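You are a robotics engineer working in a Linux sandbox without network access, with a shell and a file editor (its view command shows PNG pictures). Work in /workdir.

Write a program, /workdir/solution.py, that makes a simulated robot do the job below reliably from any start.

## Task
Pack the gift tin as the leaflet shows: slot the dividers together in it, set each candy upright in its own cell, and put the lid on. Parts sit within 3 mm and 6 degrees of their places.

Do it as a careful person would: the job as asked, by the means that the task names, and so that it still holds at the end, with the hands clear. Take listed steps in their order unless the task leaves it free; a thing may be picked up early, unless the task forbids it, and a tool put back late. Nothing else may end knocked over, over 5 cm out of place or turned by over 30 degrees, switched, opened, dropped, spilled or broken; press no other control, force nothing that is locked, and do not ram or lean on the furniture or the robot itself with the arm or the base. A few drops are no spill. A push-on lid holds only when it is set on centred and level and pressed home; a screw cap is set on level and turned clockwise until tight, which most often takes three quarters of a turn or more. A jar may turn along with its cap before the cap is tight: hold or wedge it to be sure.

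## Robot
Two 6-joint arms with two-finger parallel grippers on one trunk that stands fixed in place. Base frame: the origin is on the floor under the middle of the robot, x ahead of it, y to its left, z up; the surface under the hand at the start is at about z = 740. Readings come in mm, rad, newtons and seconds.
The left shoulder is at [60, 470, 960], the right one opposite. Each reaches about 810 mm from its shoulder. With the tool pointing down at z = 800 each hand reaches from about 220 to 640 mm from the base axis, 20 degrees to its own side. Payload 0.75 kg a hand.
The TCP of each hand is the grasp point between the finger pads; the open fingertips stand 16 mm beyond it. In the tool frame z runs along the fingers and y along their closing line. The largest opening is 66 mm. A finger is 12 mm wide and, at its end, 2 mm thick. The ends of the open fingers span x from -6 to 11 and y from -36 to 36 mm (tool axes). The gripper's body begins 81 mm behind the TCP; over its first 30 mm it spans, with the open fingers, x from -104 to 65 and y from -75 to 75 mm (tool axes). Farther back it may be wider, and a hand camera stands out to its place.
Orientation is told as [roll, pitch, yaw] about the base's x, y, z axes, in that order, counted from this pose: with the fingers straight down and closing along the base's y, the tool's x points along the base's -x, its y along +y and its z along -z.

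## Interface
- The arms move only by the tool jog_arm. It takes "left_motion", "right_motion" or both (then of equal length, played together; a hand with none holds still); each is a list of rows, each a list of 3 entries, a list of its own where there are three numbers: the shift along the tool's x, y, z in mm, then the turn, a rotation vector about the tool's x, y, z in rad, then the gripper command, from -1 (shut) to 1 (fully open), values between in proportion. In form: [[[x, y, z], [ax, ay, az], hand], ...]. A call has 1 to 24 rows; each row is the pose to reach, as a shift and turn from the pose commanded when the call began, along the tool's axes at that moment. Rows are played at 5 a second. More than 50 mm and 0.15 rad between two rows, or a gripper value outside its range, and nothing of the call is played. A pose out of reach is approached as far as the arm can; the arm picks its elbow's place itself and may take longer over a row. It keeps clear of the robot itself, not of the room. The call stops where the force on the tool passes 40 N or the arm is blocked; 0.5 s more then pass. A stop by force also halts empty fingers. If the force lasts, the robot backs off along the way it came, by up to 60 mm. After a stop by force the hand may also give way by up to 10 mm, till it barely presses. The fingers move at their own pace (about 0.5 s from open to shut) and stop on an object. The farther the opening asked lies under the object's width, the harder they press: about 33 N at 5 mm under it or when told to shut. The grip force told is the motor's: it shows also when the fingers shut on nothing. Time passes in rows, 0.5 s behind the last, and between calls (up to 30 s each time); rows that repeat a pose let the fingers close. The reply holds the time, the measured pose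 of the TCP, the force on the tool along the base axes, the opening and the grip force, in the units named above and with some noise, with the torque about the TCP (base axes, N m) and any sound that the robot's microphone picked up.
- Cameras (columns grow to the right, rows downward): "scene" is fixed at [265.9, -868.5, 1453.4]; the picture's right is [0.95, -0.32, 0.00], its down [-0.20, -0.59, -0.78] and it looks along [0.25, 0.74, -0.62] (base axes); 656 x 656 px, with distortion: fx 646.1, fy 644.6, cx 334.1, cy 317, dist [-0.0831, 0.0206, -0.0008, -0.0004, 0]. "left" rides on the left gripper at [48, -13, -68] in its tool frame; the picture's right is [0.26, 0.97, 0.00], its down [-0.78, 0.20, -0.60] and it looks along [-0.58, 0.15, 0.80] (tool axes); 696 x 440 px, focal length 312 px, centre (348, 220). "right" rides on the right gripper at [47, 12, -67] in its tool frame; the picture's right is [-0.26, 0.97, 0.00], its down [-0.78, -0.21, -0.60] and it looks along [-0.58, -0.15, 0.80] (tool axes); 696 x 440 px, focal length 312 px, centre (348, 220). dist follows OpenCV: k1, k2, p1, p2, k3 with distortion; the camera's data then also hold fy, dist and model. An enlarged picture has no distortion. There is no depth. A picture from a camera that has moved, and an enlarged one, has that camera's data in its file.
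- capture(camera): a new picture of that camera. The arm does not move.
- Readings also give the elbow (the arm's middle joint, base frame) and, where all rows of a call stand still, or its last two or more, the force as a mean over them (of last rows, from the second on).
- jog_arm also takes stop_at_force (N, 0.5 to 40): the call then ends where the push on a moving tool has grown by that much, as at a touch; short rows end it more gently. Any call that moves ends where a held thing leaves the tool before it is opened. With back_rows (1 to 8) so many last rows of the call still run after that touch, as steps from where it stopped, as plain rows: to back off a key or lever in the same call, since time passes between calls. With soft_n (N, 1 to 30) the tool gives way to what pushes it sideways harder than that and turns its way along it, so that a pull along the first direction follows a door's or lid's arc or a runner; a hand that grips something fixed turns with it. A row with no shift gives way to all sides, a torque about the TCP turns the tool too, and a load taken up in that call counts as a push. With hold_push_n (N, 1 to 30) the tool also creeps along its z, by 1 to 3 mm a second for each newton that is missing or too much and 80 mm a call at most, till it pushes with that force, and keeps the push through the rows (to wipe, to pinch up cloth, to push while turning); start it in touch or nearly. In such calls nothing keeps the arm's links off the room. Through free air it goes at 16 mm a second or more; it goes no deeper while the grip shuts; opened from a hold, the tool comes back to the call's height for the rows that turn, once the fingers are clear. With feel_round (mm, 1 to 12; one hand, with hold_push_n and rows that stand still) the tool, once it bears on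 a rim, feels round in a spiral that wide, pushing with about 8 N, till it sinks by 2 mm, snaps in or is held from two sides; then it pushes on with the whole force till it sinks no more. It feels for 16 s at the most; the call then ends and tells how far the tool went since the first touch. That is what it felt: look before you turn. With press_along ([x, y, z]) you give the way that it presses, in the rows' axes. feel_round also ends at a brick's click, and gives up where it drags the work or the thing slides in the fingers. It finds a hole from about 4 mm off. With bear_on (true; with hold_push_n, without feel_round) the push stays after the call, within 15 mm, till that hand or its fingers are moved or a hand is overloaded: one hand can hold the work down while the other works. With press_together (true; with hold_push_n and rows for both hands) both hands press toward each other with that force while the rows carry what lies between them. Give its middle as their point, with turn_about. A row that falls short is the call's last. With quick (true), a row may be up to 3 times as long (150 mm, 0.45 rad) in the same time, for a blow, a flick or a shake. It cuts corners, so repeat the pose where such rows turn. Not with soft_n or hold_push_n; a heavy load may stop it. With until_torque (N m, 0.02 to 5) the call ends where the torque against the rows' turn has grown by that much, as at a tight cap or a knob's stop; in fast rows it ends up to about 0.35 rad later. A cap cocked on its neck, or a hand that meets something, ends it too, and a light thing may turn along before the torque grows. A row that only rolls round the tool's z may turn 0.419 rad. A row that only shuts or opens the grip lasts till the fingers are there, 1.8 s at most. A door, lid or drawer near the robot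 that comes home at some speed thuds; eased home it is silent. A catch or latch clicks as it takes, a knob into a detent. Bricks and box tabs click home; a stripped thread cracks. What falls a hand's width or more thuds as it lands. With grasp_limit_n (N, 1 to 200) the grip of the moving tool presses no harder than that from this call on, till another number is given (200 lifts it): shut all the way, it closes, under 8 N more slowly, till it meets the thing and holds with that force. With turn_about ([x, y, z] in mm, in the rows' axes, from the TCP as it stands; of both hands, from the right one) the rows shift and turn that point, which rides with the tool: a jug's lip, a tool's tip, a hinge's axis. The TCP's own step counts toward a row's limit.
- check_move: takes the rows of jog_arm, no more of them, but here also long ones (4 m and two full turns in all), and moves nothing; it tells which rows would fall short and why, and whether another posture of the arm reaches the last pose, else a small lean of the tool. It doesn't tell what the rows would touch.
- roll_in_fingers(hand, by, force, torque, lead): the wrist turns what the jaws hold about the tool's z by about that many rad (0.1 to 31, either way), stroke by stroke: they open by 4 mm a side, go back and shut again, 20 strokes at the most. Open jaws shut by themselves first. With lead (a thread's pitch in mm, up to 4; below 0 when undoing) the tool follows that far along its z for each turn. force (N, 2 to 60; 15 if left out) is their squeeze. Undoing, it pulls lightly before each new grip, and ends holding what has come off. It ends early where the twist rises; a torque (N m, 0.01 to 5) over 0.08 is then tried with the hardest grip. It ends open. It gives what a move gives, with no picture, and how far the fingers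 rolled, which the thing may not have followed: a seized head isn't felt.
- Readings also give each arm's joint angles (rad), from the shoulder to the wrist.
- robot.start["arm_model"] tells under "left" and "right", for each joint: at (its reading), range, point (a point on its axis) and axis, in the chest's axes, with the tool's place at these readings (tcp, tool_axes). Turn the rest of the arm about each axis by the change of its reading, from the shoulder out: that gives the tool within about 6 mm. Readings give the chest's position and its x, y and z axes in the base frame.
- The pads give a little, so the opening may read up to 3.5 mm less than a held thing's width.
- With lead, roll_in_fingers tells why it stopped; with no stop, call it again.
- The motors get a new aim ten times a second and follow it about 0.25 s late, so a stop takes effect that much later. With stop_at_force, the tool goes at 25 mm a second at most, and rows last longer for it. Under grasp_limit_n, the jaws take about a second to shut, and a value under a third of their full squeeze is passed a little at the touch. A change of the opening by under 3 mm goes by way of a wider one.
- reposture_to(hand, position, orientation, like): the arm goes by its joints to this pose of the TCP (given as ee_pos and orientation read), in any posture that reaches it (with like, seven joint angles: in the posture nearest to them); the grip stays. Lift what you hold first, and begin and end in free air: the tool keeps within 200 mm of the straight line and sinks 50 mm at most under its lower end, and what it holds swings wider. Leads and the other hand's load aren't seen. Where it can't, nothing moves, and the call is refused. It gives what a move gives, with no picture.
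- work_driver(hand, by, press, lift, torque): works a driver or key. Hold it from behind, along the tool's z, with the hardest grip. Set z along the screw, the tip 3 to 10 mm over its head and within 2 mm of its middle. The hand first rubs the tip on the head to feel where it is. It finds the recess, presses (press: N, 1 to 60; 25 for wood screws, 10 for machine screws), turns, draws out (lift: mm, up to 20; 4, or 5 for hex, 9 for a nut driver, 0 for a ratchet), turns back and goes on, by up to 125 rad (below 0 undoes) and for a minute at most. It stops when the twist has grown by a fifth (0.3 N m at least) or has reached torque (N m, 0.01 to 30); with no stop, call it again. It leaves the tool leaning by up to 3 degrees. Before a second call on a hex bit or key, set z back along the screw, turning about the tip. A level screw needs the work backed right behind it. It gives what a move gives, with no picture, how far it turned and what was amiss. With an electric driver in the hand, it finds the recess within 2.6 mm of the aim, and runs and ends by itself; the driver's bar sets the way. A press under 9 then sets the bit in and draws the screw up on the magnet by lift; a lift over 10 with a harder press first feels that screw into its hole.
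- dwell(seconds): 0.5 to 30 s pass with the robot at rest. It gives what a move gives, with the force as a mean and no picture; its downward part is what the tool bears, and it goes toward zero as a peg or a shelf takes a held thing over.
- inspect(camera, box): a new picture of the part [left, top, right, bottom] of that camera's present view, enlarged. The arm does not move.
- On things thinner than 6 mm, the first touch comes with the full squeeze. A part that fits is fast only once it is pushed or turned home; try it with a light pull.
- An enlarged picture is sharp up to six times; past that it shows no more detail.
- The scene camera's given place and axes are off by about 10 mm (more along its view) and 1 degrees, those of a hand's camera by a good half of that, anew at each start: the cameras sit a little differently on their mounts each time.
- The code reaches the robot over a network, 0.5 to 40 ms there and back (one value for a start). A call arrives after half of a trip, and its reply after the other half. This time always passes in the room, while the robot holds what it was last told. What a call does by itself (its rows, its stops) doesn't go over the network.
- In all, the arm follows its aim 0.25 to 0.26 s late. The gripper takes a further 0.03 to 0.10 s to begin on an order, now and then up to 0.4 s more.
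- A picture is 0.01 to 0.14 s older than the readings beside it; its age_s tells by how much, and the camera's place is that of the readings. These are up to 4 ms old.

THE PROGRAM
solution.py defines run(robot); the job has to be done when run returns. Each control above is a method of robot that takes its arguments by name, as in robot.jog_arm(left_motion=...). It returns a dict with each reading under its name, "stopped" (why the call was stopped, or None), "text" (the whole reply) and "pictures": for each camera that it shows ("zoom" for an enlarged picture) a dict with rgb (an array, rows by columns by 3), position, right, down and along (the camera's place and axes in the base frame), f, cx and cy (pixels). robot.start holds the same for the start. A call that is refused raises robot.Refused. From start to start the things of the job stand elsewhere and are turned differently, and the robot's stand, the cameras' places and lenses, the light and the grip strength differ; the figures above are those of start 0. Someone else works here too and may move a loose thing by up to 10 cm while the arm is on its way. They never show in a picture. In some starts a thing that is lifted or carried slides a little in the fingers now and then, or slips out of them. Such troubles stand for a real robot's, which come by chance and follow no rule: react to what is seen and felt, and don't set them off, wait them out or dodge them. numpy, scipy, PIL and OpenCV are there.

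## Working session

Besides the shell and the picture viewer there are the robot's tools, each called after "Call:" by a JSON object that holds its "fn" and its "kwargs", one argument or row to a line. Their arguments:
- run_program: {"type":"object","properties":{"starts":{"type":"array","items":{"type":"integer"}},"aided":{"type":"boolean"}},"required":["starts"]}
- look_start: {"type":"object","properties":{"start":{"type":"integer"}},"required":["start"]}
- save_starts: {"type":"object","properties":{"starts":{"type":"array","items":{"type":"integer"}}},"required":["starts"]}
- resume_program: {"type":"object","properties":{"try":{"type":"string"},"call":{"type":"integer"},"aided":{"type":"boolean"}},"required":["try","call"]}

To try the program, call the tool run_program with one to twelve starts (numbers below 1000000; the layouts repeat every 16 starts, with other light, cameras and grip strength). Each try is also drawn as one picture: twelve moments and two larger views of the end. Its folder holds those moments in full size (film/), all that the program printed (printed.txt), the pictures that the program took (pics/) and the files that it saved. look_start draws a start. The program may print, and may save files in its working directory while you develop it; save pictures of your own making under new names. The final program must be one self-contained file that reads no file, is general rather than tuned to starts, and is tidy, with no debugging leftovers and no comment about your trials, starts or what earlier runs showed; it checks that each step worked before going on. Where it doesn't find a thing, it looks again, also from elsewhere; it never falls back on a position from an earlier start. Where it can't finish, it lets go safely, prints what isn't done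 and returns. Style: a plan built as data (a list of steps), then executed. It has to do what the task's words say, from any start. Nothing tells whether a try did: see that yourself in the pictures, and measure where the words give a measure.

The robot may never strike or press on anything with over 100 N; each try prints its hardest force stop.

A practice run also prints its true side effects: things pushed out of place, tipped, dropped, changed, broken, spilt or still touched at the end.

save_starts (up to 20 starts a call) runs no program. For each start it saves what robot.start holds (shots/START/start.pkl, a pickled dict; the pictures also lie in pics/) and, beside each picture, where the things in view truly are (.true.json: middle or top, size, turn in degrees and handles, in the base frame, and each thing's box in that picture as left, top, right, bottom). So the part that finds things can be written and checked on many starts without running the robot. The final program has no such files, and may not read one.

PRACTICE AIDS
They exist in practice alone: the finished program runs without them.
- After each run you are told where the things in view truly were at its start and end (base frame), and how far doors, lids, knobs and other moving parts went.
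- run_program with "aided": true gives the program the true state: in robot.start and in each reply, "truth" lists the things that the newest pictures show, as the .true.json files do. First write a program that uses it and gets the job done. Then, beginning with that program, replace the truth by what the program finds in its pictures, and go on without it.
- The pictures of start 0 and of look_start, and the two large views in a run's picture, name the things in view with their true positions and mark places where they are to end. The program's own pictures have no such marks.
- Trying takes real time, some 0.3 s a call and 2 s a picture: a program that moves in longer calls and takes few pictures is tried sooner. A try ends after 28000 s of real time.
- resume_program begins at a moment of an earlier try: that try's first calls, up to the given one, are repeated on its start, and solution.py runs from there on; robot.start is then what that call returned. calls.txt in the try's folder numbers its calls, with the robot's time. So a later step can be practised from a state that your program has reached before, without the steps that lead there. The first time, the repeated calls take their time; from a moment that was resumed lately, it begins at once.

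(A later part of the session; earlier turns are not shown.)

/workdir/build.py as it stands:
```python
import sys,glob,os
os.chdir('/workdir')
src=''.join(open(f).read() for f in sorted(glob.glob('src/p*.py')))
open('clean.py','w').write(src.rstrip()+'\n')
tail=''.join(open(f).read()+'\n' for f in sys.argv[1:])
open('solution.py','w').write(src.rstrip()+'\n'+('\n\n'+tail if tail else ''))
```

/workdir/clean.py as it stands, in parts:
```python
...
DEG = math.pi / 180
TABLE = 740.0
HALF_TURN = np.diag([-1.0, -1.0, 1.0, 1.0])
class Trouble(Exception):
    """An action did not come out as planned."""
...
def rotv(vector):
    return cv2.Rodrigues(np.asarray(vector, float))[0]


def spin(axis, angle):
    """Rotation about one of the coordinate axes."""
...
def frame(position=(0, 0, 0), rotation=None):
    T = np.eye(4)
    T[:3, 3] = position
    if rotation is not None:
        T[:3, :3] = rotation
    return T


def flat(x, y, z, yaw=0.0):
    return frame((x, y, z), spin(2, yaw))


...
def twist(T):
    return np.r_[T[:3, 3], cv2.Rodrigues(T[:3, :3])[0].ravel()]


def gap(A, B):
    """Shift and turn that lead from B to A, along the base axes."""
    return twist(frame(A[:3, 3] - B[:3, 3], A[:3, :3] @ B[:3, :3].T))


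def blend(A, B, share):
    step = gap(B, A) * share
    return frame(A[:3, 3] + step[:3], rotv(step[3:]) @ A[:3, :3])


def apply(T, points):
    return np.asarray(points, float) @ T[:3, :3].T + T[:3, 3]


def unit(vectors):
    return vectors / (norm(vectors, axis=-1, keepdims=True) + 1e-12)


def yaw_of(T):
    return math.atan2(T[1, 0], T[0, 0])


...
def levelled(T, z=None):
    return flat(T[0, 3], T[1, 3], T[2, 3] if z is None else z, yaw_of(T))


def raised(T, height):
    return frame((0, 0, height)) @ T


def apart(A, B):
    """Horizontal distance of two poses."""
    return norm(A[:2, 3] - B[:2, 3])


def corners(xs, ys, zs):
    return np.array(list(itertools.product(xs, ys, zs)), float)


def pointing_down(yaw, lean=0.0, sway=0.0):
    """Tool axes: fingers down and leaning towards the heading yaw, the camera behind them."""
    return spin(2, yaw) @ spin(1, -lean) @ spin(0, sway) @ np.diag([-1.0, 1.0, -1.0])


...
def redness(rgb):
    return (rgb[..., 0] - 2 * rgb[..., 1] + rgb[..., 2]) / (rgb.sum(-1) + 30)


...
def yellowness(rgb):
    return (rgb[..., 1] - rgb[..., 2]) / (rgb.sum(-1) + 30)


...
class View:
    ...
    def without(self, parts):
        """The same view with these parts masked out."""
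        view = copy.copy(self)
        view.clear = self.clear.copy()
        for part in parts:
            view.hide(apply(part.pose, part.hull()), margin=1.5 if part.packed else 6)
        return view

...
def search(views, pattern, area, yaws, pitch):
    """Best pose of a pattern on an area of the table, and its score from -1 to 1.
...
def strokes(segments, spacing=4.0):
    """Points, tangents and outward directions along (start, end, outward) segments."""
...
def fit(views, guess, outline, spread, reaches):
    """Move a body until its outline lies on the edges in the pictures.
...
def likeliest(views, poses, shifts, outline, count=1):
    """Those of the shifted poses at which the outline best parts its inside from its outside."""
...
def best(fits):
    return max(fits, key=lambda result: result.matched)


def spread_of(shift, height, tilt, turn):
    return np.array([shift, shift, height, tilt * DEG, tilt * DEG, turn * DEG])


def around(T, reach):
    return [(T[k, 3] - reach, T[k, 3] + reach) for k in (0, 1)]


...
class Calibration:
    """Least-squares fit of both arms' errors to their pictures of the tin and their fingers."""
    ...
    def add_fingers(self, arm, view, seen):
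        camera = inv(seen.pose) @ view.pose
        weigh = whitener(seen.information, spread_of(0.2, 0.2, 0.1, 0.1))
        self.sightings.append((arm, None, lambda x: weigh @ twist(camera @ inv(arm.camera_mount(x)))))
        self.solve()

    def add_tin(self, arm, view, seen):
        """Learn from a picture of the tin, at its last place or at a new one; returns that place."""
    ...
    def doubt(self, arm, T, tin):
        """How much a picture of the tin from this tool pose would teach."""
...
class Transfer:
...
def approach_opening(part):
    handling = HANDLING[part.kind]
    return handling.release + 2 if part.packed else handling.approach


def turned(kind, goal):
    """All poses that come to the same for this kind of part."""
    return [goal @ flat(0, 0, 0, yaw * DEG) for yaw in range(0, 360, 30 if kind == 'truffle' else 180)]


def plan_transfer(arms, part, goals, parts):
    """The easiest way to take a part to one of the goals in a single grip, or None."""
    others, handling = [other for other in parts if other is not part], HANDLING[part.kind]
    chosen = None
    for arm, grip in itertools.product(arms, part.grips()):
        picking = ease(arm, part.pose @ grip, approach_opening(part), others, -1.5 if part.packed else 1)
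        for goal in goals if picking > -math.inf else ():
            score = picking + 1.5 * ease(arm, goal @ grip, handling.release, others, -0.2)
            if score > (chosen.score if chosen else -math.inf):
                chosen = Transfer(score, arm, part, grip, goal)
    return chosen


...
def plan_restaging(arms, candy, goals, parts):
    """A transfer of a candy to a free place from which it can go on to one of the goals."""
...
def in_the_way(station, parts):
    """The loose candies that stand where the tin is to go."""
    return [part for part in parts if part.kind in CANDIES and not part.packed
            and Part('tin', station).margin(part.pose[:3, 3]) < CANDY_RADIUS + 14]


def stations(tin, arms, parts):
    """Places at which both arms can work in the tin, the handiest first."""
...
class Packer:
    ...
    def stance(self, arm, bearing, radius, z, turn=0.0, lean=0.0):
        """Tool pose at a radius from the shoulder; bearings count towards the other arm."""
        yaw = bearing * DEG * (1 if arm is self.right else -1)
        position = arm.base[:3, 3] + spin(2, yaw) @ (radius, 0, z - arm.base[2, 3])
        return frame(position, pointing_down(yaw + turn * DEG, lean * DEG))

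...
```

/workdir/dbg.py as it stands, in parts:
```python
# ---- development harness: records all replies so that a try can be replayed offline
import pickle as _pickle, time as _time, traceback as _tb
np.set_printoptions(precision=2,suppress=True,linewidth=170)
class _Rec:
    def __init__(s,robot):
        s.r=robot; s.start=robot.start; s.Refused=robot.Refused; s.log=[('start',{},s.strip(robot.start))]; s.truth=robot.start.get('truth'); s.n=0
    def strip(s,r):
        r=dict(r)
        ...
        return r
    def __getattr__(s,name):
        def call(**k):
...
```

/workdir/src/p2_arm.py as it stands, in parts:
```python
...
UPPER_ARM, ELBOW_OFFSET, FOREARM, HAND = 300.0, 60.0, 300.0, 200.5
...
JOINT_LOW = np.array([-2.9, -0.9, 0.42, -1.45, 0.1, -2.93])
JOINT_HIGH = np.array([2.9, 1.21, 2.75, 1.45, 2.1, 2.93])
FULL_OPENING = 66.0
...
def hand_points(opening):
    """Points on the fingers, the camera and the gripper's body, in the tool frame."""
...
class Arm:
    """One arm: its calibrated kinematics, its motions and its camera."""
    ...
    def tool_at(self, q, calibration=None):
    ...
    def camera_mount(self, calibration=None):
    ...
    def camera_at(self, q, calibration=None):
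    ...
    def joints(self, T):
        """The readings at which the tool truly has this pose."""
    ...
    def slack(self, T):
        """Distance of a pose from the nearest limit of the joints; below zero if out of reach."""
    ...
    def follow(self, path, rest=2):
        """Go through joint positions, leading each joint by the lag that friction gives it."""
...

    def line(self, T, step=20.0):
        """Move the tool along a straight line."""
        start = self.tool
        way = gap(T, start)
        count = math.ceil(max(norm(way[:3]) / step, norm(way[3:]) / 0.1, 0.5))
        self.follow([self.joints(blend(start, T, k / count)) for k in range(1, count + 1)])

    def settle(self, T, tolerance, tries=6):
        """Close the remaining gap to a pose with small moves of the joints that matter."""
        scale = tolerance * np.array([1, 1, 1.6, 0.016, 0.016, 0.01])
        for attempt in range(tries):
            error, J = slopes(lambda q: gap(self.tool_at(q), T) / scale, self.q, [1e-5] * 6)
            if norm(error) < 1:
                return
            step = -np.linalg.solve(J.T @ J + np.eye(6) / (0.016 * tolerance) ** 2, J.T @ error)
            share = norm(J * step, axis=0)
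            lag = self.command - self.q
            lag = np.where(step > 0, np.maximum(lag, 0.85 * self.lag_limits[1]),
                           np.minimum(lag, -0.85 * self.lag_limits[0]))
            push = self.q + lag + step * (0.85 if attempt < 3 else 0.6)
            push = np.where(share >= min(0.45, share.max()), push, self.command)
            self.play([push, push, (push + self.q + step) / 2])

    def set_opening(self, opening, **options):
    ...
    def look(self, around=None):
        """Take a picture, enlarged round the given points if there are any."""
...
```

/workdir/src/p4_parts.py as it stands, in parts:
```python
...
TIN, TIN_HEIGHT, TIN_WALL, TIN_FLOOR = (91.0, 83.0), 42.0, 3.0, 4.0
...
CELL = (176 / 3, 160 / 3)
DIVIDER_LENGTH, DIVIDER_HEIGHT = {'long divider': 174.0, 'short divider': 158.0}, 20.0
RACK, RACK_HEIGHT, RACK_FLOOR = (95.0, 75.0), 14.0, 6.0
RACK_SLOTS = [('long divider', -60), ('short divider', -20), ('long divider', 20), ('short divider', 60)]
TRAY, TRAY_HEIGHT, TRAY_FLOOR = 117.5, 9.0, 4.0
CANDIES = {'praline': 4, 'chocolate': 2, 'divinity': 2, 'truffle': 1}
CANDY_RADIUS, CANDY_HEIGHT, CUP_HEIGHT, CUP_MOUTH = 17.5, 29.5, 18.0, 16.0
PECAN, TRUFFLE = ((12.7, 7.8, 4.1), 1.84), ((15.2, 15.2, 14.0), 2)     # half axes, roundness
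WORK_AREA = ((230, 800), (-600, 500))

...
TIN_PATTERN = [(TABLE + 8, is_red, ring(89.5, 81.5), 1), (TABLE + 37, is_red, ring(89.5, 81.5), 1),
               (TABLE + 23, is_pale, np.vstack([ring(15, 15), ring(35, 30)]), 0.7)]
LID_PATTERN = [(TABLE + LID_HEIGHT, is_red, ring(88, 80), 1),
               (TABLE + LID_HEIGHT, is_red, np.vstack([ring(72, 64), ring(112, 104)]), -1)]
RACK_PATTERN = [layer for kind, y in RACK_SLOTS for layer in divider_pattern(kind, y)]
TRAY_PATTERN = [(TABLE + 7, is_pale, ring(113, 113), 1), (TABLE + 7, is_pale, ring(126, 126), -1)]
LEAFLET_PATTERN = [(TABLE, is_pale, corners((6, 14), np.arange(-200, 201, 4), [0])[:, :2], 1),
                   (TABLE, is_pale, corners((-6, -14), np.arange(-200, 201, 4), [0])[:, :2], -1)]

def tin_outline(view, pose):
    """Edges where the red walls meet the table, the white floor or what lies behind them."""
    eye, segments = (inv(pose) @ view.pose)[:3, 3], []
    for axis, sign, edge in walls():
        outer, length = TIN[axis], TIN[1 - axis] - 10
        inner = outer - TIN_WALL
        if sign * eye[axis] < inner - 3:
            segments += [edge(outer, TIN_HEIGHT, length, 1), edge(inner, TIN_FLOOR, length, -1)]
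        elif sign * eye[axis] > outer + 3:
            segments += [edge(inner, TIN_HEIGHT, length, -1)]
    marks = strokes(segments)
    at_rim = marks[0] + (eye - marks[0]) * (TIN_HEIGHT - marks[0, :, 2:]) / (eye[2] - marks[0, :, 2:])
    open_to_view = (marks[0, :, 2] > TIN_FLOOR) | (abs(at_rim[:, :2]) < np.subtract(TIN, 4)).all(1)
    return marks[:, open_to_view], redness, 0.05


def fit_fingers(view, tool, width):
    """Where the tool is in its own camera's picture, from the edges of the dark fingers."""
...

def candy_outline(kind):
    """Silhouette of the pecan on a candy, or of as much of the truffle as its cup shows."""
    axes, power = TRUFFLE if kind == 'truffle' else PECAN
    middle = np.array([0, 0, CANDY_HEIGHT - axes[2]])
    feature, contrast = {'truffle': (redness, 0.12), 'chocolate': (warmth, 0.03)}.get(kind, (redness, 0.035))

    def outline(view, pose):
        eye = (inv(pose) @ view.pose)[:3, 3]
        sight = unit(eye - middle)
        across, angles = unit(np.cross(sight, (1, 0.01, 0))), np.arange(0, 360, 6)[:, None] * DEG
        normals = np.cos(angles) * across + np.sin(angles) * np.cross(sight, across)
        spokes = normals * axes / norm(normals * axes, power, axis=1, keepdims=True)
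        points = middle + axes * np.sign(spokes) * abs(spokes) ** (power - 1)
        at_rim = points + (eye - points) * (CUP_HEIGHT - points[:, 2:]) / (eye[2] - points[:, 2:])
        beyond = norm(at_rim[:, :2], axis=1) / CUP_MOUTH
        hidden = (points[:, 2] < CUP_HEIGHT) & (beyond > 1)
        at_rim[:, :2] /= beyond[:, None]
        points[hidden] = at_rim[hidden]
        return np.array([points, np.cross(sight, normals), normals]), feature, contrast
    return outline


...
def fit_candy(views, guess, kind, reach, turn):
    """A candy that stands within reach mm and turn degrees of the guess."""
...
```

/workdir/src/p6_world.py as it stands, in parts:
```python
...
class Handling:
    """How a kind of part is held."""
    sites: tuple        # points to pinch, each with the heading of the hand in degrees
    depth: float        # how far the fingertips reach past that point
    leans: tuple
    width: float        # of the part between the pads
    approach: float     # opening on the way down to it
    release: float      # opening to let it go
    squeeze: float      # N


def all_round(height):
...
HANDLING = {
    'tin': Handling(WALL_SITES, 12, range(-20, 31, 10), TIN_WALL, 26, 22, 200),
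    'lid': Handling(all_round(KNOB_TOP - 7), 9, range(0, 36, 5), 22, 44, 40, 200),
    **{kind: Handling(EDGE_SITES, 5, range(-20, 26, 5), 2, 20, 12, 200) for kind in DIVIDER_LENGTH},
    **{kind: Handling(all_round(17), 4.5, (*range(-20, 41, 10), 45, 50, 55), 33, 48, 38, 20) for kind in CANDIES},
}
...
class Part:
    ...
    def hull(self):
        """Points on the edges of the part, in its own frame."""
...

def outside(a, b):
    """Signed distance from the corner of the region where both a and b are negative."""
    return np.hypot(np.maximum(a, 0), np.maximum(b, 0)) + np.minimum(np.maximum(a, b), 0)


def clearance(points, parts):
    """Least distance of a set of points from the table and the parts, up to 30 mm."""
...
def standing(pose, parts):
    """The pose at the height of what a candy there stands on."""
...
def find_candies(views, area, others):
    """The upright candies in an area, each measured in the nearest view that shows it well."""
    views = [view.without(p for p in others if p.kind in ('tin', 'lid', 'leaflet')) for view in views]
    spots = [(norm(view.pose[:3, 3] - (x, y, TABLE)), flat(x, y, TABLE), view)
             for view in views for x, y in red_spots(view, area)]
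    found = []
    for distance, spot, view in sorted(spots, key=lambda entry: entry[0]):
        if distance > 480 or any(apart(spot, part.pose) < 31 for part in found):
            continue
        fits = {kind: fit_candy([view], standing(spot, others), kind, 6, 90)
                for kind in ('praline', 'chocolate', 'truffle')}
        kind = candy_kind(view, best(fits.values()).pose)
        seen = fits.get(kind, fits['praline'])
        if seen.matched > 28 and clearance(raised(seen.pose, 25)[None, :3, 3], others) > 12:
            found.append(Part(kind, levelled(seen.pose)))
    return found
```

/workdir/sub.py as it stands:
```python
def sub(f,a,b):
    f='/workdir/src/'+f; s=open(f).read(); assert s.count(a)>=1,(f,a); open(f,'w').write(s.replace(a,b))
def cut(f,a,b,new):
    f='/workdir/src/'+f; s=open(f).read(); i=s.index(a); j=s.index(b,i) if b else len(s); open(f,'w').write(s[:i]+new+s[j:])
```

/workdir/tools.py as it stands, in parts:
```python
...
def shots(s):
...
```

View /workdir/tmp/a.png

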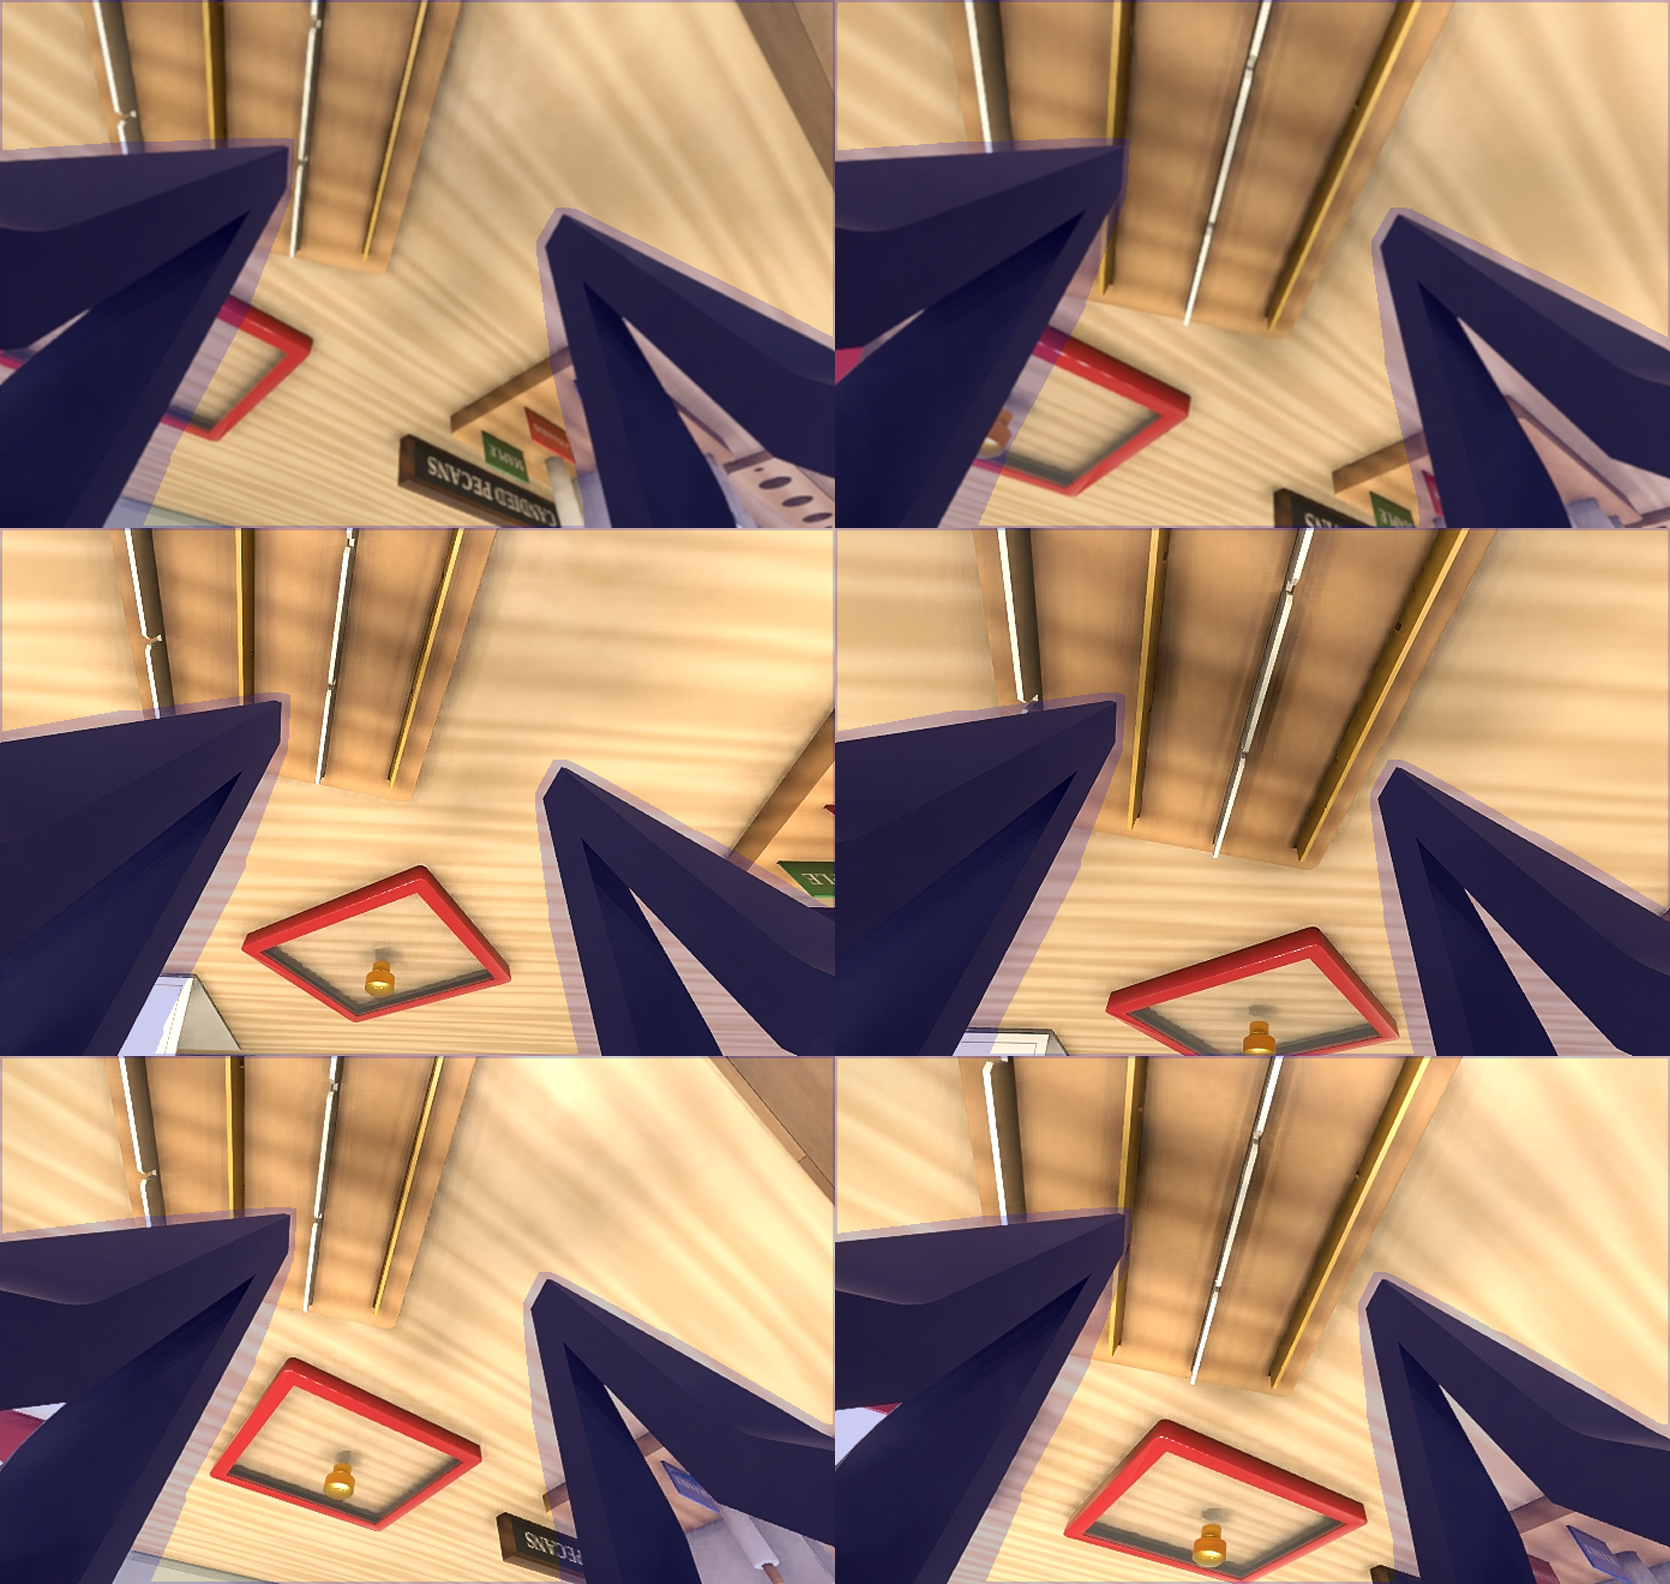

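```bash
cd /workdir && python - <<'E'
from sub import *
sub('p4_parts.py','def candy_outline(kind):','''def divider_outline(kind):
    """The top edge of a divider, which is brighter and whiter or more golden than all round it."""
    half, sign = DIVIDER_LENGTH[kind] / 2, 1 if kind == 'short divider' else -1
    sides = [((8 - half, y, DIVIDER_HEIGHT), (half - 8, y, DIVIDER_HEIGHT), (0, y, 0)) for y in (1, -1)]
    ends = [((x * half, -0.3, DIVIDER_HEIGHT), (x * half, 0.3, DIVIDER_HEIGHT), (x, 0, 0)) for x in (1, -1)]
    marks = np.concatenate([strokes(sides), strokes(ends, 0.1)], 1)

    def feature(rgb):
        return np.log(rgb[..., 1] + 20) + 3 * sign * (yellowness(rgb) - np.minimum(redness(rgb), 0.05))

    return lambda *_: (marks, feature, 0.08)


def fit_divider(views, guess, kind, reach, height):
    """A divider within reach mm of the guess, whose height is known to that many mm."""
    steps, outline = np.arange(-reach, reach + 0.1), divider_outline(kind)
    turns = [guess @ flat(0, 0, 0, yaw * DEG) for yaw in np.arange(-reach, reach + 0.1) / 2]
    rough = likeliest(views, turns, corners(steps, steps, [0]), outline)
    return fit(views, rough[0], outline, spread_of(3, height, 0.1, 2), (3, 2, 1.2, 0.8))


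def candy_outline(kind):''')
E
python build.py; cat > tmp/d1.py <<'E'
import sys,time; sys.path.insert(0,'/workdir')
from tools import *
ims=[]
for s in (0,1,3,7,10,14):
    T,V,tin,close=shots(s); V=[v for _,v in V]
    rack,sc=search(V,RACK_PATTERN,WORK_AREA,np.radians(range(0,360,3)),3); out=[]
    for t,side,v in close:
        if 'divider' not in t['name']: continue
        g=min((rack@flat(0,y,6) for k,y in RACK_SLOTS if k==t['name']),key=lambda g:norm(g[:2,3]-t['centre'][:2]))
        r=fit_divider([v],g,t['name'],8,.3); e=twist(inv(g)@r.pose)
        out.append('%s %.2f %+.1f %+.1f %+.1f'%(t['name'][0],r.share,e[0],e[1],(np.degrees(yaw_of(r.pose))-t['yaw']+90)%180-90))
    print(s,' | '.join(out))
E
python tmp/d1.py
```

```text
0 s 1.00 +2.1 +3.7 -0.8 | s 1.00 -1.1 +3.5 -1.1 | l 1.00 +3.8 +2.2 -1.1 | l 1.00 +1.0 +2.8 -1.0 | s 1.00 +4.9 +1.6 -1.1 | s 0.95 +2.7 +2.2 -1.1 | l 1.00 +5.3 +1.6 -0.9 | l 1.00 +3.7 +1.8 -1.0
1 s 0.98 +0.5 +0.4 -0.2 | s 1.00 -1.3 +0.3 -0.3 | l 0.96 +0.7 -0.0 -0.2 | l 1.00 -0.7 +0.1 -0.2 | s 1.00 +1.7 -0.0 -0.2 | s 1.00 +0.1 -0.0 -0.2 | l 0.97 +1.6 -0.2 -0.2 | l 0.97 +0.0 -0.4 -0.3
3 s 1.00 +3.6 +1.9 -0.0 | s 1.00 -5.4 +1.6 -0.0 | l 0.93 +2.0 +1.6 -0.1 | l 0.94 -4.8 +1.6 -0.0 | s 1.00 -3.5 +1.2 -0.1 | s 0.98 -4.0 +1.7 -0.0 | l 0.95 -3.0 +1.4 -0.1 | l 0.87 +8.0 +2.0 -0.0
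7 s 0.93 +8.0 -2.2 +0.0 | s 1.00 +1.2 -3.9 +0.0 | l 0.99 +1.9 -3.2 +0.0 | l 1.00 +1.8 -4.3 +0.0 | s 1.00 +2.8 -4.0 +0.0 | s 0.99 +2.7 -4.5 +0.0 | l 0.99 +3.1 -4.1 +0.1 | l 1.00 +3.1 -5.0 -0.0
10 s 0.98 +1.7 +2.4 +0.8 | s 1.00 +0.2 +1.5 +0.7 | l 0.95 +3.4 +1.3 +0.7 | l 0.97 +2.3 +1.2 +0.6 | s 1.00 +4.8 +1.2 +0.7 | s 1.00 +3.9 +0.8 +0.7 | l 0.93 +6.3 +0.4 +0.7 | l 0.97 +4.9 +0.3 +0.7
14 s 1.00 +6.4 +0.2 -0.4 | s 0.95 -1.0 -0.4 -0.4 | l 1.00 -0.6 -0.5 -0.4 | l 0.97 -1.8 -0.6 -0.4 | s 0.98 -1.1 -0.8 -0.4 | s 1.00 -1.9 -0.5 -0.4 | l 1.00 -2.0 -0.6 -0.4 | l 0.94 -2.8 -0.6 -0.4
```

```bash
cd /workdir && cat > src/p7_job.py <<'E'
# ------------------------------------------------------------------------------ moving and seeing

class Workcell:
    """Both arms and what they know of the things on the table."""

    def __init__(self, robot):
        self.robot = robot
        self.left, self.right = self.arms = [Arm(robot, side) for side in ('left', 'right')]
        self.calibration = Calibration(self.arms)
        self.tin, self.parts = None, []
        self.held = None        # the transfer under way, with its grip as last measured

    def other(self, arm):
        return self.right if arm is self.left else self.left

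    def loose(self, kind):
        return [part for part in self.parts if part.kind == kind and not part.packed]

    def contents(self):
        return [part for part in self.parts if part.packed]

    def carried_by(self, arm):
        return self.held.part if self.held and self.held.arm is arm else None

    def stance(self, arm, bearing, radius, height):
        """Tool pose at a radius from the shoulder; bearings count towards the other arm."""
        yaw = bearing * DEG * (1 if arm is self.right else -1)
        position = arm.base[:3, 3] + spin(2, yaw) @ (radius, 0, TABLE + height - arm.base[2, 3])
        return frame(position, pointing_down(yaw))

    def park(self, arm):
        home = self.stance(arm, -8, 280, 230)
        if apart(arm.tool, home) > 40:
            self.travel(arm, home)

    def travel(self, arm, goal):
        """Go up, over whatever is in between and down to a pose; a held part stays level."""
        load, points = self.carried_by(arm), hand_points(arm.opening)
        start, end = arm.q, arm.joints(goal)
        count = math.ceil(max(norm(gap(goal, arm.tool)[:3]) / 15, abs(end - start).max() / 0.06, 1))
        poses = [arm.tool_at(start + (end - start) * k / count) for k in range(count + 1)]
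        if load:
            points = np.vstack([points, apply(inv(self.held.grip), load.hull())])
            poses = [upright(T, self.held.grip) for T in poses]
        others = [part for part in self.parts if part is not load]
        floor = TABLE + (0 if others else 70)
        for T in poses:
            body = apply(T, points)
            low = body[:, 2].min()
            while floor < TABLE + 200 and clearance(body + (0, 0, max(0, floor - low)), others) < 12:
                floor = max(floor, low) + 3
        poses = [raised(T, max(0, floor - apply(T, points)[:, 2].min())) for T in poses]
        arm.through([poses[0], *poses[::2], poses[-1], poses[-1], goal])

    def viewpoints(self, arm, target, distances):
        """Tool poses from which the camera has a point in clear view."""
        poses, hand = [], hand_points(FULL_OPENING)
        for turn, lean, sway, distance in itertools.product(
                range(-150, 151, 30), (-25, -10, 10, 25), (-20, 0, 20), distances):
            axes = pointing_down(arm.bearing(target) + turn * DEG, lean * DEG, sway * DEG)
            T = frame(target - axes @ apply(arm.camera_mount(), np.array([0, -0.16, 1]) * distance), axes)
            body = apply(T, hand)
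            if arm.slack(T) > 0.1 and body[:, 2].min() > TABLE + 70 and body[:, 0].max() < 690:
                poses.append(T)
        return poses

    def look_down_on(self, arm, pose, points, distances):
        """Take an enlarged picture of some points of a part from as steeply above as can be."""
        def cost(T):
            sight = unit((T @ arm.camera_mount())[:3, 3] - pose[:3, 3])
            return math.acos(sight[2]) + 0.1 * abs(arm.joints(T) - arm.q).max()

        poses = self.viewpoints(arm, pose[:3, 3], distances)
        if not poses:
            raise Trouble(f'the {arm.side} camera cannot get there')
        self.park(self.other(arm))
        self.travel(arm, min(poses, key=cost))
        return arm.look(apply(pose, points))

    # the survey

    def measure_fingers(self, arm):
        for opening in (28.0, FULL_OPENING):
            arm.set_opening(opening)
            view = arm.look()
            seen = fit_fingers(view, arm.tool, arm.width)
            if seen.share > 0.7:
                self.calibration.add_fingers(arm, view, seen)

    def scan(self, arm):
        self.park(self.other(arm))
        shots = []
        for radius, bearings, height in ((250, (0, 45), 290), (400, (60, 32, 4), 250), (520, (0, 25, 48), 190)):
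            for bearing in bearings:
                self.travel(arm, self.stance(arm, bearing, radius, height))
                shots.append((arm, arm.look()))
        return shots

    def move_tin(self, pose):
        """Note a new pose of the tin; what is packed goes along."""
        pose = pose if (inv(self.tin.pose) @ pose)[0, 0] > 0 else pose @ HALF_TURN
        for part in self.contents():
            part.pose = pose @ inv(self.tin.pose) @ part.pose
        self.tin.pose = pose

    def find_tin(self, view):
        """The tin in a picture that shows all of it, wherever it may have gone."""
        rough, _ = search([view], TIN_PATTERN, around(self.tin.pose, 130), np.arange(0, 180, 4) * DEG, 4)
        return best(fit([view], guess, tin_outline, spread_of(15, 15, 4, 4), (24, 16, 10, 6, 4, 2, 1.5))
                    for guess in (self.tin.pose, rough, rough @ flat(0, 0, 0, 90 * DEG)))

    def calibrate(self, arm, count):
        """Learn an arm's errors from the views of the tin that teach the most."""
        self.park(self.other(arm))
        for _ in range(count):
            poses = self.viewpoints(arm, raised(self.tin.pose, 20)[:3, 3], (230, 310, 390))
            if not poses:
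                return
            self.travel(arm, max(poses, key=lambda T: self.calibration.doubt(arm, T, self.tin.pose)))
            view = arm.look()
            seen = self.find_tin(view)
            if seen.share > 0.72 and seen.matched > 100:
                self.move_tin(self.calibration.add_tin(arm, view, seen))

    def find_parts(self, shots):
        """Rebuild the list of loose things from pictures of the whole table."""
        for arm, view in shots:
            view.pose = arm.camera_at(view.joints)
        views = [view.without([self.tin]) for _, view in shots]
        lid, tray, rack, foot = (search(views, pattern, area, np.radians(yaws), pitch)[0]
                                 for pattern, area, yaws, pitch in FURNITURE)
        parts = [self.tin, Part('lid', lid), Part('tray', tray), Part('rack', rack),
                 Part('leaflet', foot @ frame(rotation=spin(1, LEAFLET_LEAN)) @ frame((50, 0, 0)))]
        parts += [Part(kind, rack @ frame((0, y, RACK_FLOOR))) for kind, y in RACK_SLOTS]
        self.parts = parts + find_candies(views, WORK_AREA, parts) + self.contents()

    def survey(self):
        for arm in self.arms:
            self.measure_fingers(arm)
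        shots = self.scan(self.left) + self.scan(self.right)
        found = [search([view], TIN_PATTERN, WORK_AREA, np.arange(0, 180, 6) * DEG, 6) for _, view in shots]
        self.tin = Part('tin', max(found, key=lambda entry: entry[1])[0])
        for arm in sorted(self.arms, key=lambda arm: apart(arm.base, self.tin.pose)):
            self.calibrate(arm, 6)
            for view in (view for taker, view in shots if taker is arm):
                view.pose = arm.camera_at(view.joints)
                seen = fit([view], self.tin.pose, tin_outline, spread_of(8, 8, 2, 2), (12, 8, 4, 2, 1.5))
                if seen.share > 0.8 and seen.matched > 100:
                    self.move_tin(self.calibration.add_tin(arm, view, seen))
        self.find_parts(shots)

    # close looks

    def sight_tin(self, view):
        """Correct the tin's pose from a close picture."""
        view = view.without(self.contents() + ([self.held.part] if self.held else []))
        seen = fit([view], levelled(self.tin.pose, TABLE), tin_outline, spread_of(2, 1, 0.3, 0.7), (5, 3, 2, 1, 0.7))
        LOG('tin', seen.matched, round(seen.share, 2), twist(inv(levelled(self.tin.pose, TABLE)) @ seen.pose) * (1, 1, 1, 57, 57, 57))
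        if seen.share < 0.6 or seen.matched < 25:
            raise Trouble('the tin is not where it was')
        self.move_tin(seen.pose)

    def sight(self, arm, part, earlier=()):
        """Correct the pose of a part under the hand."""
        view = arm.look()
        if part.kind == 'tin':
            return self.sight_tin(view)
        if part.kind in CANDIES:
            seen = fit_candy([view], standing(part.pose, self.parts), part.kind, 12, 30)
        elif part.kind == 'lid':
            seen = fit([*earlier, view], part.pose, lid_outline, spread_of(5, 1, 0.3, 3), (10, 6, 4, 2, 1))
        else:
            seen = fit_divider([*earlier, view], part.pose, part.kind, 6, 1.5)
        LOG('sight', part.kind, seen.matched, round(seen.share, 2), twist(inv(part.pose) @ seen.pose) * (1, 1, 1, 57, 57, 57))
        if seen.share < 0.5:
            raise Trouble(f'the {part.kind} is not where it was')
        part.pose = levelled(seen.pose)


# ----------------------------------------------------------------------------------- the job

class Packer(Workcell):

    def pick(self, transfer):
        arm, part, handling = transfer.arm, transfer.part, HANDLING[transfer.part.kind]
        self.park(self.other(arm))
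        earlier = []
        if part.kind in DIVIDER_LENGTH:
            arm.opening = FULL_OPENING
            earlier = [self.look_down_on(arm, part.pose, part.hull() * (1.15, 1, 1), (190, 230))]
            part.pose = levelled(fit_divider(earlier, part.pose, part.kind, 10, 0.1).pose)
        arm.opening = approach_opening(part)
        self.travel(arm, raised(part.pose @ transfer.grip, handling.hover))
        self.sight(arm, part, earlier)
        grip = part.pose @ transfer.grip
        arm.settle(raised(grip, handling.hover), 1.0)
        arm.through([raised(grip, 3)], 10)
        arm.settle(grip, 0.7)
        arm.set_opening(0, grasp_limit_n=handling.squeeze)
        LOG('gripped', part.kind, arm.width, twist(inv(grip) @ arm.tool) * (1, 1, 1, 57, 57, 57))
        if abs(arm.width - handling.width) > 5:
            raise Trouble(f'the {part.kind} is not in the fingers')
        part.packed = False
        self.held = Transfer(0, arm, part, centred(inv(part.pose) @ arm.tool, part.kind), transfer.goal)

    def check_hold(self, view):
        arm, part = self.held.arm, self.held.part
        part.pose = arm.tool @ inv(self.held.grip)
        if part.kind in CANDIES:
            seen = fit_candy([view], part.pose, part.kind, 6, 15)
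            LOG('hold', seen.matched, round(seen.share, 2), twist(inv(part.pose) @ seen.pose) * (1, 1, 1, 57, 57, 57))
            if seen.share > 0.5:
                part.pose = seen.pose
                self.held.grip = inv(part.pose) @ arm.tool

    def put(self, into_tin):
        held = self.held
        arm, part, handling = held.arm, held.part, HANDLING[held.part.kind]
        place = inv(self.tin.pose) @ held.goal
        rise = TIN_HEIGHT + 8 - TIN_FLOOR if into_tin else 14
        self.travel(arm, raised(held.goal, rise) @ held.grip)
        view = arm.look()
        self.check_hold(view)
        if into_tin:
            HOOK('hover', self)
            self.sight_tin(view)
            held.goal = self.tin.pose @ place
        final = held.goal @ held.grip
        arm.settle(raised(final, rise), 0.7)
        if part.kind in DIVIDER_LENGTH:
            arm.through([raised(final, 23)], 8)
            arm.settle(raised(final, 21), 0.4)
            arm.through([raised(final, -3)], 4)
        else:
            arm.through([raised(final, 3)], 10)
            arm.settle(final, 0.6)
        LOG('put', part.kind, twist(inv(held.goal) @ arm.tool @ inv(held.grip)) * (1, 1, 1, 57, 57, 57))
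        arm.set_opening(handling.release)
        self.held, part.pose, part.packed = None, held.goal, into_tin
        if part is self.tin:
            part.pose = levelled(part.pose)
        arm.through([raised(arm.tool, 45)], 10)

    def transfer(self, transfer, into_tin=False):
        if transfer is None:
            raise Trouble('no grip reaches both places')
        LOG('transfer', transfer.arm.side, transfer.part.kind, transfer.part.pose[:2, 3], '->', transfer.goal[:2, 3], 'lean', round(-math.degrees(math.asin(transfer.grip[2, 0]))))
        self.pick(transfer)
        self.put(into_tin)

    def bring_tin(self):
        station = stations(self.tin, self.arms, self.parts)[0]
        if station is self.tin.pose:
            return
        for candy in in_the_way(station, self.parts):
            self.transfer(plan_restaging(self.arms, candy, [], self.parts + [Part('tin', station)]))
        self.transfer(plan_transfer(self.arms, self.tin, [station], self.parts))
        for arm in self.arms:
            self.calibrate(arm, 5)

    def pack(self, kind, column, row):
        goal = self.tin.pose @ flat(column * CELL[0], row * CELL[1], TIN_FLOOR, 90 * DEG * (kind == 'short divider'))
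        goals = turned(kind, goal)
        options = [plan_transfer(self.arms, part, goals, self.parts) for part in self.loose(kind)]
        options = [option for option in options if option]
        if not options:
            part = self.loose(kind)[0]
            self.transfer(plan_restaging(self.arms, part, goals, self.parts))
            options = [plan_transfer(self.arms, part, goals, self.parts)]
        chosen = max(options, key=lambda option: option.score)
        self.transfer(chosen, True)
        HOOK('packed', self, chosen)


PLAN = [
    ('survey',),
    ('bring_tin',),
    ('pack', 'long divider', 0, 0.5), ('pack', 'long divider', 0, -0.5),
    ('pack', 'short divider', 0.5, 0), ('pack', 'short divider', -0.5, 0),
    ('pack', 'praline', -1, 1), ('pack', 'praline', -1, 0), ('pack', 'praline', 1, 0), ('pack', 'praline', 1, -1),
    ('pack', 'chocolate', 1, 1), ('pack', 'chocolate', -1, -1),
    ('pack', 'divinity', 0, 1), ('pack', 'divinity', 0, -1),
    ('pack', 'truffle', 0, 0),
]


def run(robot):
    packer = Packer(robot)
    for action, *arguments in PLAN:
        getattr(packer, action)(*arguments)
E
python - <<'E'
from sub import *
cut('p2_arm.py','    def line(','    def settle','''    def through(self, poses, step=32.0):
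        """Move the tool along straight lines from pose to pose, by at most step mm a row."""
        path = []
        for start, end in zip([self.tool] + poses, poses):
            way = gap(end, start)
            count = math.ceil(max(norm(way[:3]) / step, norm(way[3:]) / 0.13, 0.5))
            path += [self.joints(blend(start, end, k / count)) for k in range(1, count + 1)]
        self.follow([np.clip(q, JOINT_LOW, JOINT_HIGH) for q in path])

''')
sub('p2_arm.py',"""            if norm(error) < 1:
                return
""","""            SETTLE(attempt, tries, error * scale, norm(error))
            if norm(error) < 1:
                return
""")
sub('p4_parts.py',"\n\ndef tin_outline","""FURNITURE = [(LID_PATTERN, WORK_AREA, range(0, 180, 4), 4), (TRAY_PATTERN, WORK_AREA, range(0, 90, 3), 4),
             (RACK_PATTERN, WORK_AREA, range(0, 360, 3), 3),
             (LEAFLET_PATTERN, ((600, 850), (-400, 300)), range(-20, 21, 2), 4)]


def tin_outline""")
sub('p4_parts.py',"WORK_AREA = ","LEAFLET_LEAN = 27 * DEG\nWORK_AREA = ")
sub('p6_world.py',"    squeeze: float      # N\n","    squeeze: float      # N\n    hover: float        # how far over the grip the fingers are clear of it\n")
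sub('p6_world.py',"26, 22, 200)","30, 24, 200, 36)")
sub('p6_world.py',"22, 44, 40, 200)","22, 44, 40, 200, 30)")
sub('p6_world.py',"2, 20, 12, 200)","2, 30, 12, 200, 24)")
sub('p6_world.py',"33, 48, 38, 20)","31, 48, 38, 20, 32)")
sub('p6_world.py',"def outside(a, b)",'''def centred(grip, kind):
    """The grip as it is once the pads have drawn the part into their middle."""
    part = inv(grip)
    if kind in DIVIDER_LENGTH:
        normal = part[:3, 1] * np.sign(part[1, 1])
        part[:3, :3] = rotv(np.cross(normal, (0, 1, 0))) @ part[:3, :3]
    if kind != 'tin':
        part[1, 3] -= apply(part, HANDLING[kind].sites[0][0])[1]
    return inv(part)


def upright(T, grip):
    """The tool pose, turned about the wrist till the held part is level."""
    axes = (levelled(T @ inv(grip)) @ grip)[:3, :3]
    return frame(T[:3, 3] + HAND * (axes[:, 2] - T[:3, 2]), axes)


def outside(a, b)''')
E
cat > dev_run.py <<'E'
# ---- development hooks
import os as _os
def LOG(*a): print(f'[{REC.n}]',*a)
def SETTLE(i,n,e,s):
    if s<1 or i==n-1: LOG('  settle',i,e*(1,1,1,57,57,57))
def _save(P,i):
    for o in [P]+P.arms: o.robot=None
    import copy as _c
    S=P.calibration.sightings; P.calibration.sightings=[]
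    _pickle.dump((P,i),open(f'state_{REC.n}.pkl','wb')); P.calibration.sightings=S
    for o in [P]+P.arms: o.robot=REC
def truth_report(P):
    T=REC.truth or []
    tin=[t for t in T if t['name']=='gift tin']
    if not tin: return
    F=flat(*tin[0]['centre'][:2],TABLE,tin[0]['yaw']*DEG); out=[]
    for t in T:
        p=apply(inv(F),t['centre'])
        if t is not tin[0] and abs(p[0])<95 and abs(p[1])<90: out.append('%s(%.1f %.1f %.0f y%.0f t%.0f)'%(t['name'].split()[-1 if 'pecan' in t['name'] else 0][:4],*p,(t['yaw']-tin[0]['yaw']+45)%180-45,t.get('tilt',0)))
    LOG('TRUE tin',tin[0]['centre'],tin[0]['yaw'],*out)
def HOOK(what,P,t=None):
    if what=='packed':
        t.arm.look(); truth_report(P)
    if what=='hover' and P.held.part.kind in DIVIDER_LENGTH:
        REC.inspect(camera=P.held.arm.side,box=[174,0,522,220])
def run(robot):
    P=Packer(robot)
    for i,(action,*arguments) in enumerate(PLAN[:STOP]):
        LOG('==',action,*arguments); getattr(P,action)(*arguments)
STOP=8
E
python build.py dev_run.py dbg.py && python -c "import solution"
```

```text
(no output)
```

Call:
{"fn": "run_program", "kwargs": {
  "starts": [2],
  "aided": true
}}

```text
start 2: the program ran to its end; ended at 303 s after 148 calls; force stops 0; side effects: none; picture: runs/012_start2/film.png
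truly, at the start (base frame, mm): gift tin middle [392.0, -86.0, 761.0], turned 18.0 degrees; short divider middle [373.0, 211.0, 756.0], turned 5.0 degrees; long divider middle [377.0, 171.0, 756.0], turned 5.0 degrees; short divider middle [381.0, 131.0, 756.0], turned 5.0 degrees; long divider middle [384.0, 91.0, 756.0], turned 5.0 degrees; pecan praline middle [454.0, -222.0, 755.0], turned 0.0 degrees; divinity candy middle [615.0, -273.0, 755.0], turned -50.0 degrees; pecan chocolate middle [608.0, -72.0, 755.0], turned 155.0 degrees; pecan praline middle [395.0, -377.0, 759.0], turned 92.0 degrees; foil truffle middle [681.0, -291.0, 755.0], turned 152.0 degrees; pecan praline middle [596.0, -434.0, 755.0], turned -165.0 degrees; pecan chocolate middle [602.0, -185.0, 755.0], turned 75.0 degrees; divinity candy middle [666.0, -153.0, 755.0], turned -120.0 degrees; pecan praline middle [420.0, -458.0, 759.0], turned 146.0 degrees; window lid middle [610.0, 182.0, 759.0], turned -89.0 degrees; candy tray middle [385.0, -367.0, 744.0], turned -85.0 degrees
truly, at the end (base frame, mm): gift tin middle [365.0, -29.0, 761.0], turned 7.0 degrees; short divider middle [373.0, 211.0, 756.0], turned 5.0 degrees; long divider middle [377.0, 171.0, 756.0], turned 5.0 degrees; short divider middle [381.0, 131.0, 756.0], turned 5.0 degrees; long divider middle [384.0, 91.0, 756.0], turned 5.0 degrees; pecan praline middle [454.0, -222.0, 755.0], turned 0.0 degrees; divinity candy middle [615.0, -273.0, 755.0], turned -50.0 degrees; pecan praline middle [395.0, -377.0, 759.0], turned 92.0 degrees; foil truffle middle [681.0, -291.0, 755.0], turned 152.0 degrees; pecan praline middle [596.0, -434.0, 755.0], turned -165.0 degrees; pecan chocolate middle [602.0, -185.0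, 755.0], turned 75.0 degrees; divinity candy middle [666.0, -153.0, 755.0], turned -120.0 degrees; pecan praline middle [420.0, -458.0, 759.0], turned 146.0 degrees; window lid middle [610.0, 182.0, 759.0], turned -89.0 degrees; divider block middle [379.0, 151.0, 747.0], turned -85.0 degrees; candy tray middle [385.0, -367.0, 744.0], turned -85.0 degrees
[0] == survey
[73] == bring_tin
[73] transfer right tin [391.13 -87.27] -> [360. -30.] lean 0
[78] tin 70 0.86 [-1.25 -0.39  0.34  0.   -0.16 -0.01]
[83]   settle 5 [ 1.02 -1.64 -1.21 -0.88 -0.52 -0.11]
[90]   settle 5 [ 0.94 -0.68  0.18 -0.62 -0.56  0.16]
[92] gripped tin 2.4 [ 1.27 -1.25 -0.    0.58  0.89  0.12]
[99]   settle 5 [ 1.53 -1.63 -1.91 -0.77 -0.43 -0.04]
[106]   settle 5 [ 2.16 -0.71  0.11 -0.66 -0.91 -0.25]
[107] put tin [ 1.91 -1.95  1.08 -0.81 -0.7  -0.25]
[140] == pack long divider 0 0.5
[140] transfer left long divider [383.27  90.33] -> [360.17  -4.3 ] lean -5
[148] sight long divider 53 0.36 [ 2.07  0.95 -0.13  0.    0.    0.95]
Traceback (most recent call last):
  File "solution.py", line 1373, in run
    try: _run(REC)
         ~~~~^^^^^
  File "solution.py", line 1350, in run
    LOG('==',action,*arguments); getattr(P,action)(*arguments)
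                                 ~~~~~~~~~~~~~~~~~^^^^^^^^^^^^
  File "solution.py", line 1300, in pack
    self.transfer(chosen, True)
    ~~~~~~~~~~~~~^^^^^^^^^^^^^^
  File "solution.py", line 1277, in transfer
    self.pick(transfer)
    ~~~~~~~~~^^^^^^^^^^
  File "solution.py", line 1223, in pick
    self.sight(arm, part, earlier)
    ~~~~~~~~~~^^^^^^^^^^^^^^^^^^^^
  File "solution.py", line 1205, in sight
    raise Trouble(f'the {part.kind} is not where it was')
<run_path>.Trouble: the long divider is not where it was
Traceback (most recent call last):
  File "solution.py", line 1373, in run
    try: _run(REC)
         ~~~~^^^^^
  File "solution.py", line 1350, in run
    LOG('==',action,*arguments); getattr(P,action)(*arguments)
                                 ~~~~~~~~~~~~~~~~~^^^^^^^^^^^^
  File "solution.py", line 1300, in pack
    self.transfer(chosen, True)
    ~~~~~~~~~~~~~^^^^^^^^^^^^^^
  File "solution.py", line 1277, in transfer
    self.pick(transfer)
    ~~~~~~~~~^^^^^^^^^^
  File "solution.py", line 1223, in pick
    self.sight(arm, part, earlier)
    ~~~~~~~~~~^^^^^^^^^^^^^^^^^^^^
  File "solution.py", line 1205, in sight
    raise Trouble(f'the {part.kind} is not where it was')
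<run_path>.Trouble: the long divider is not where it was

calls 148 pics 46 cpu 14
```

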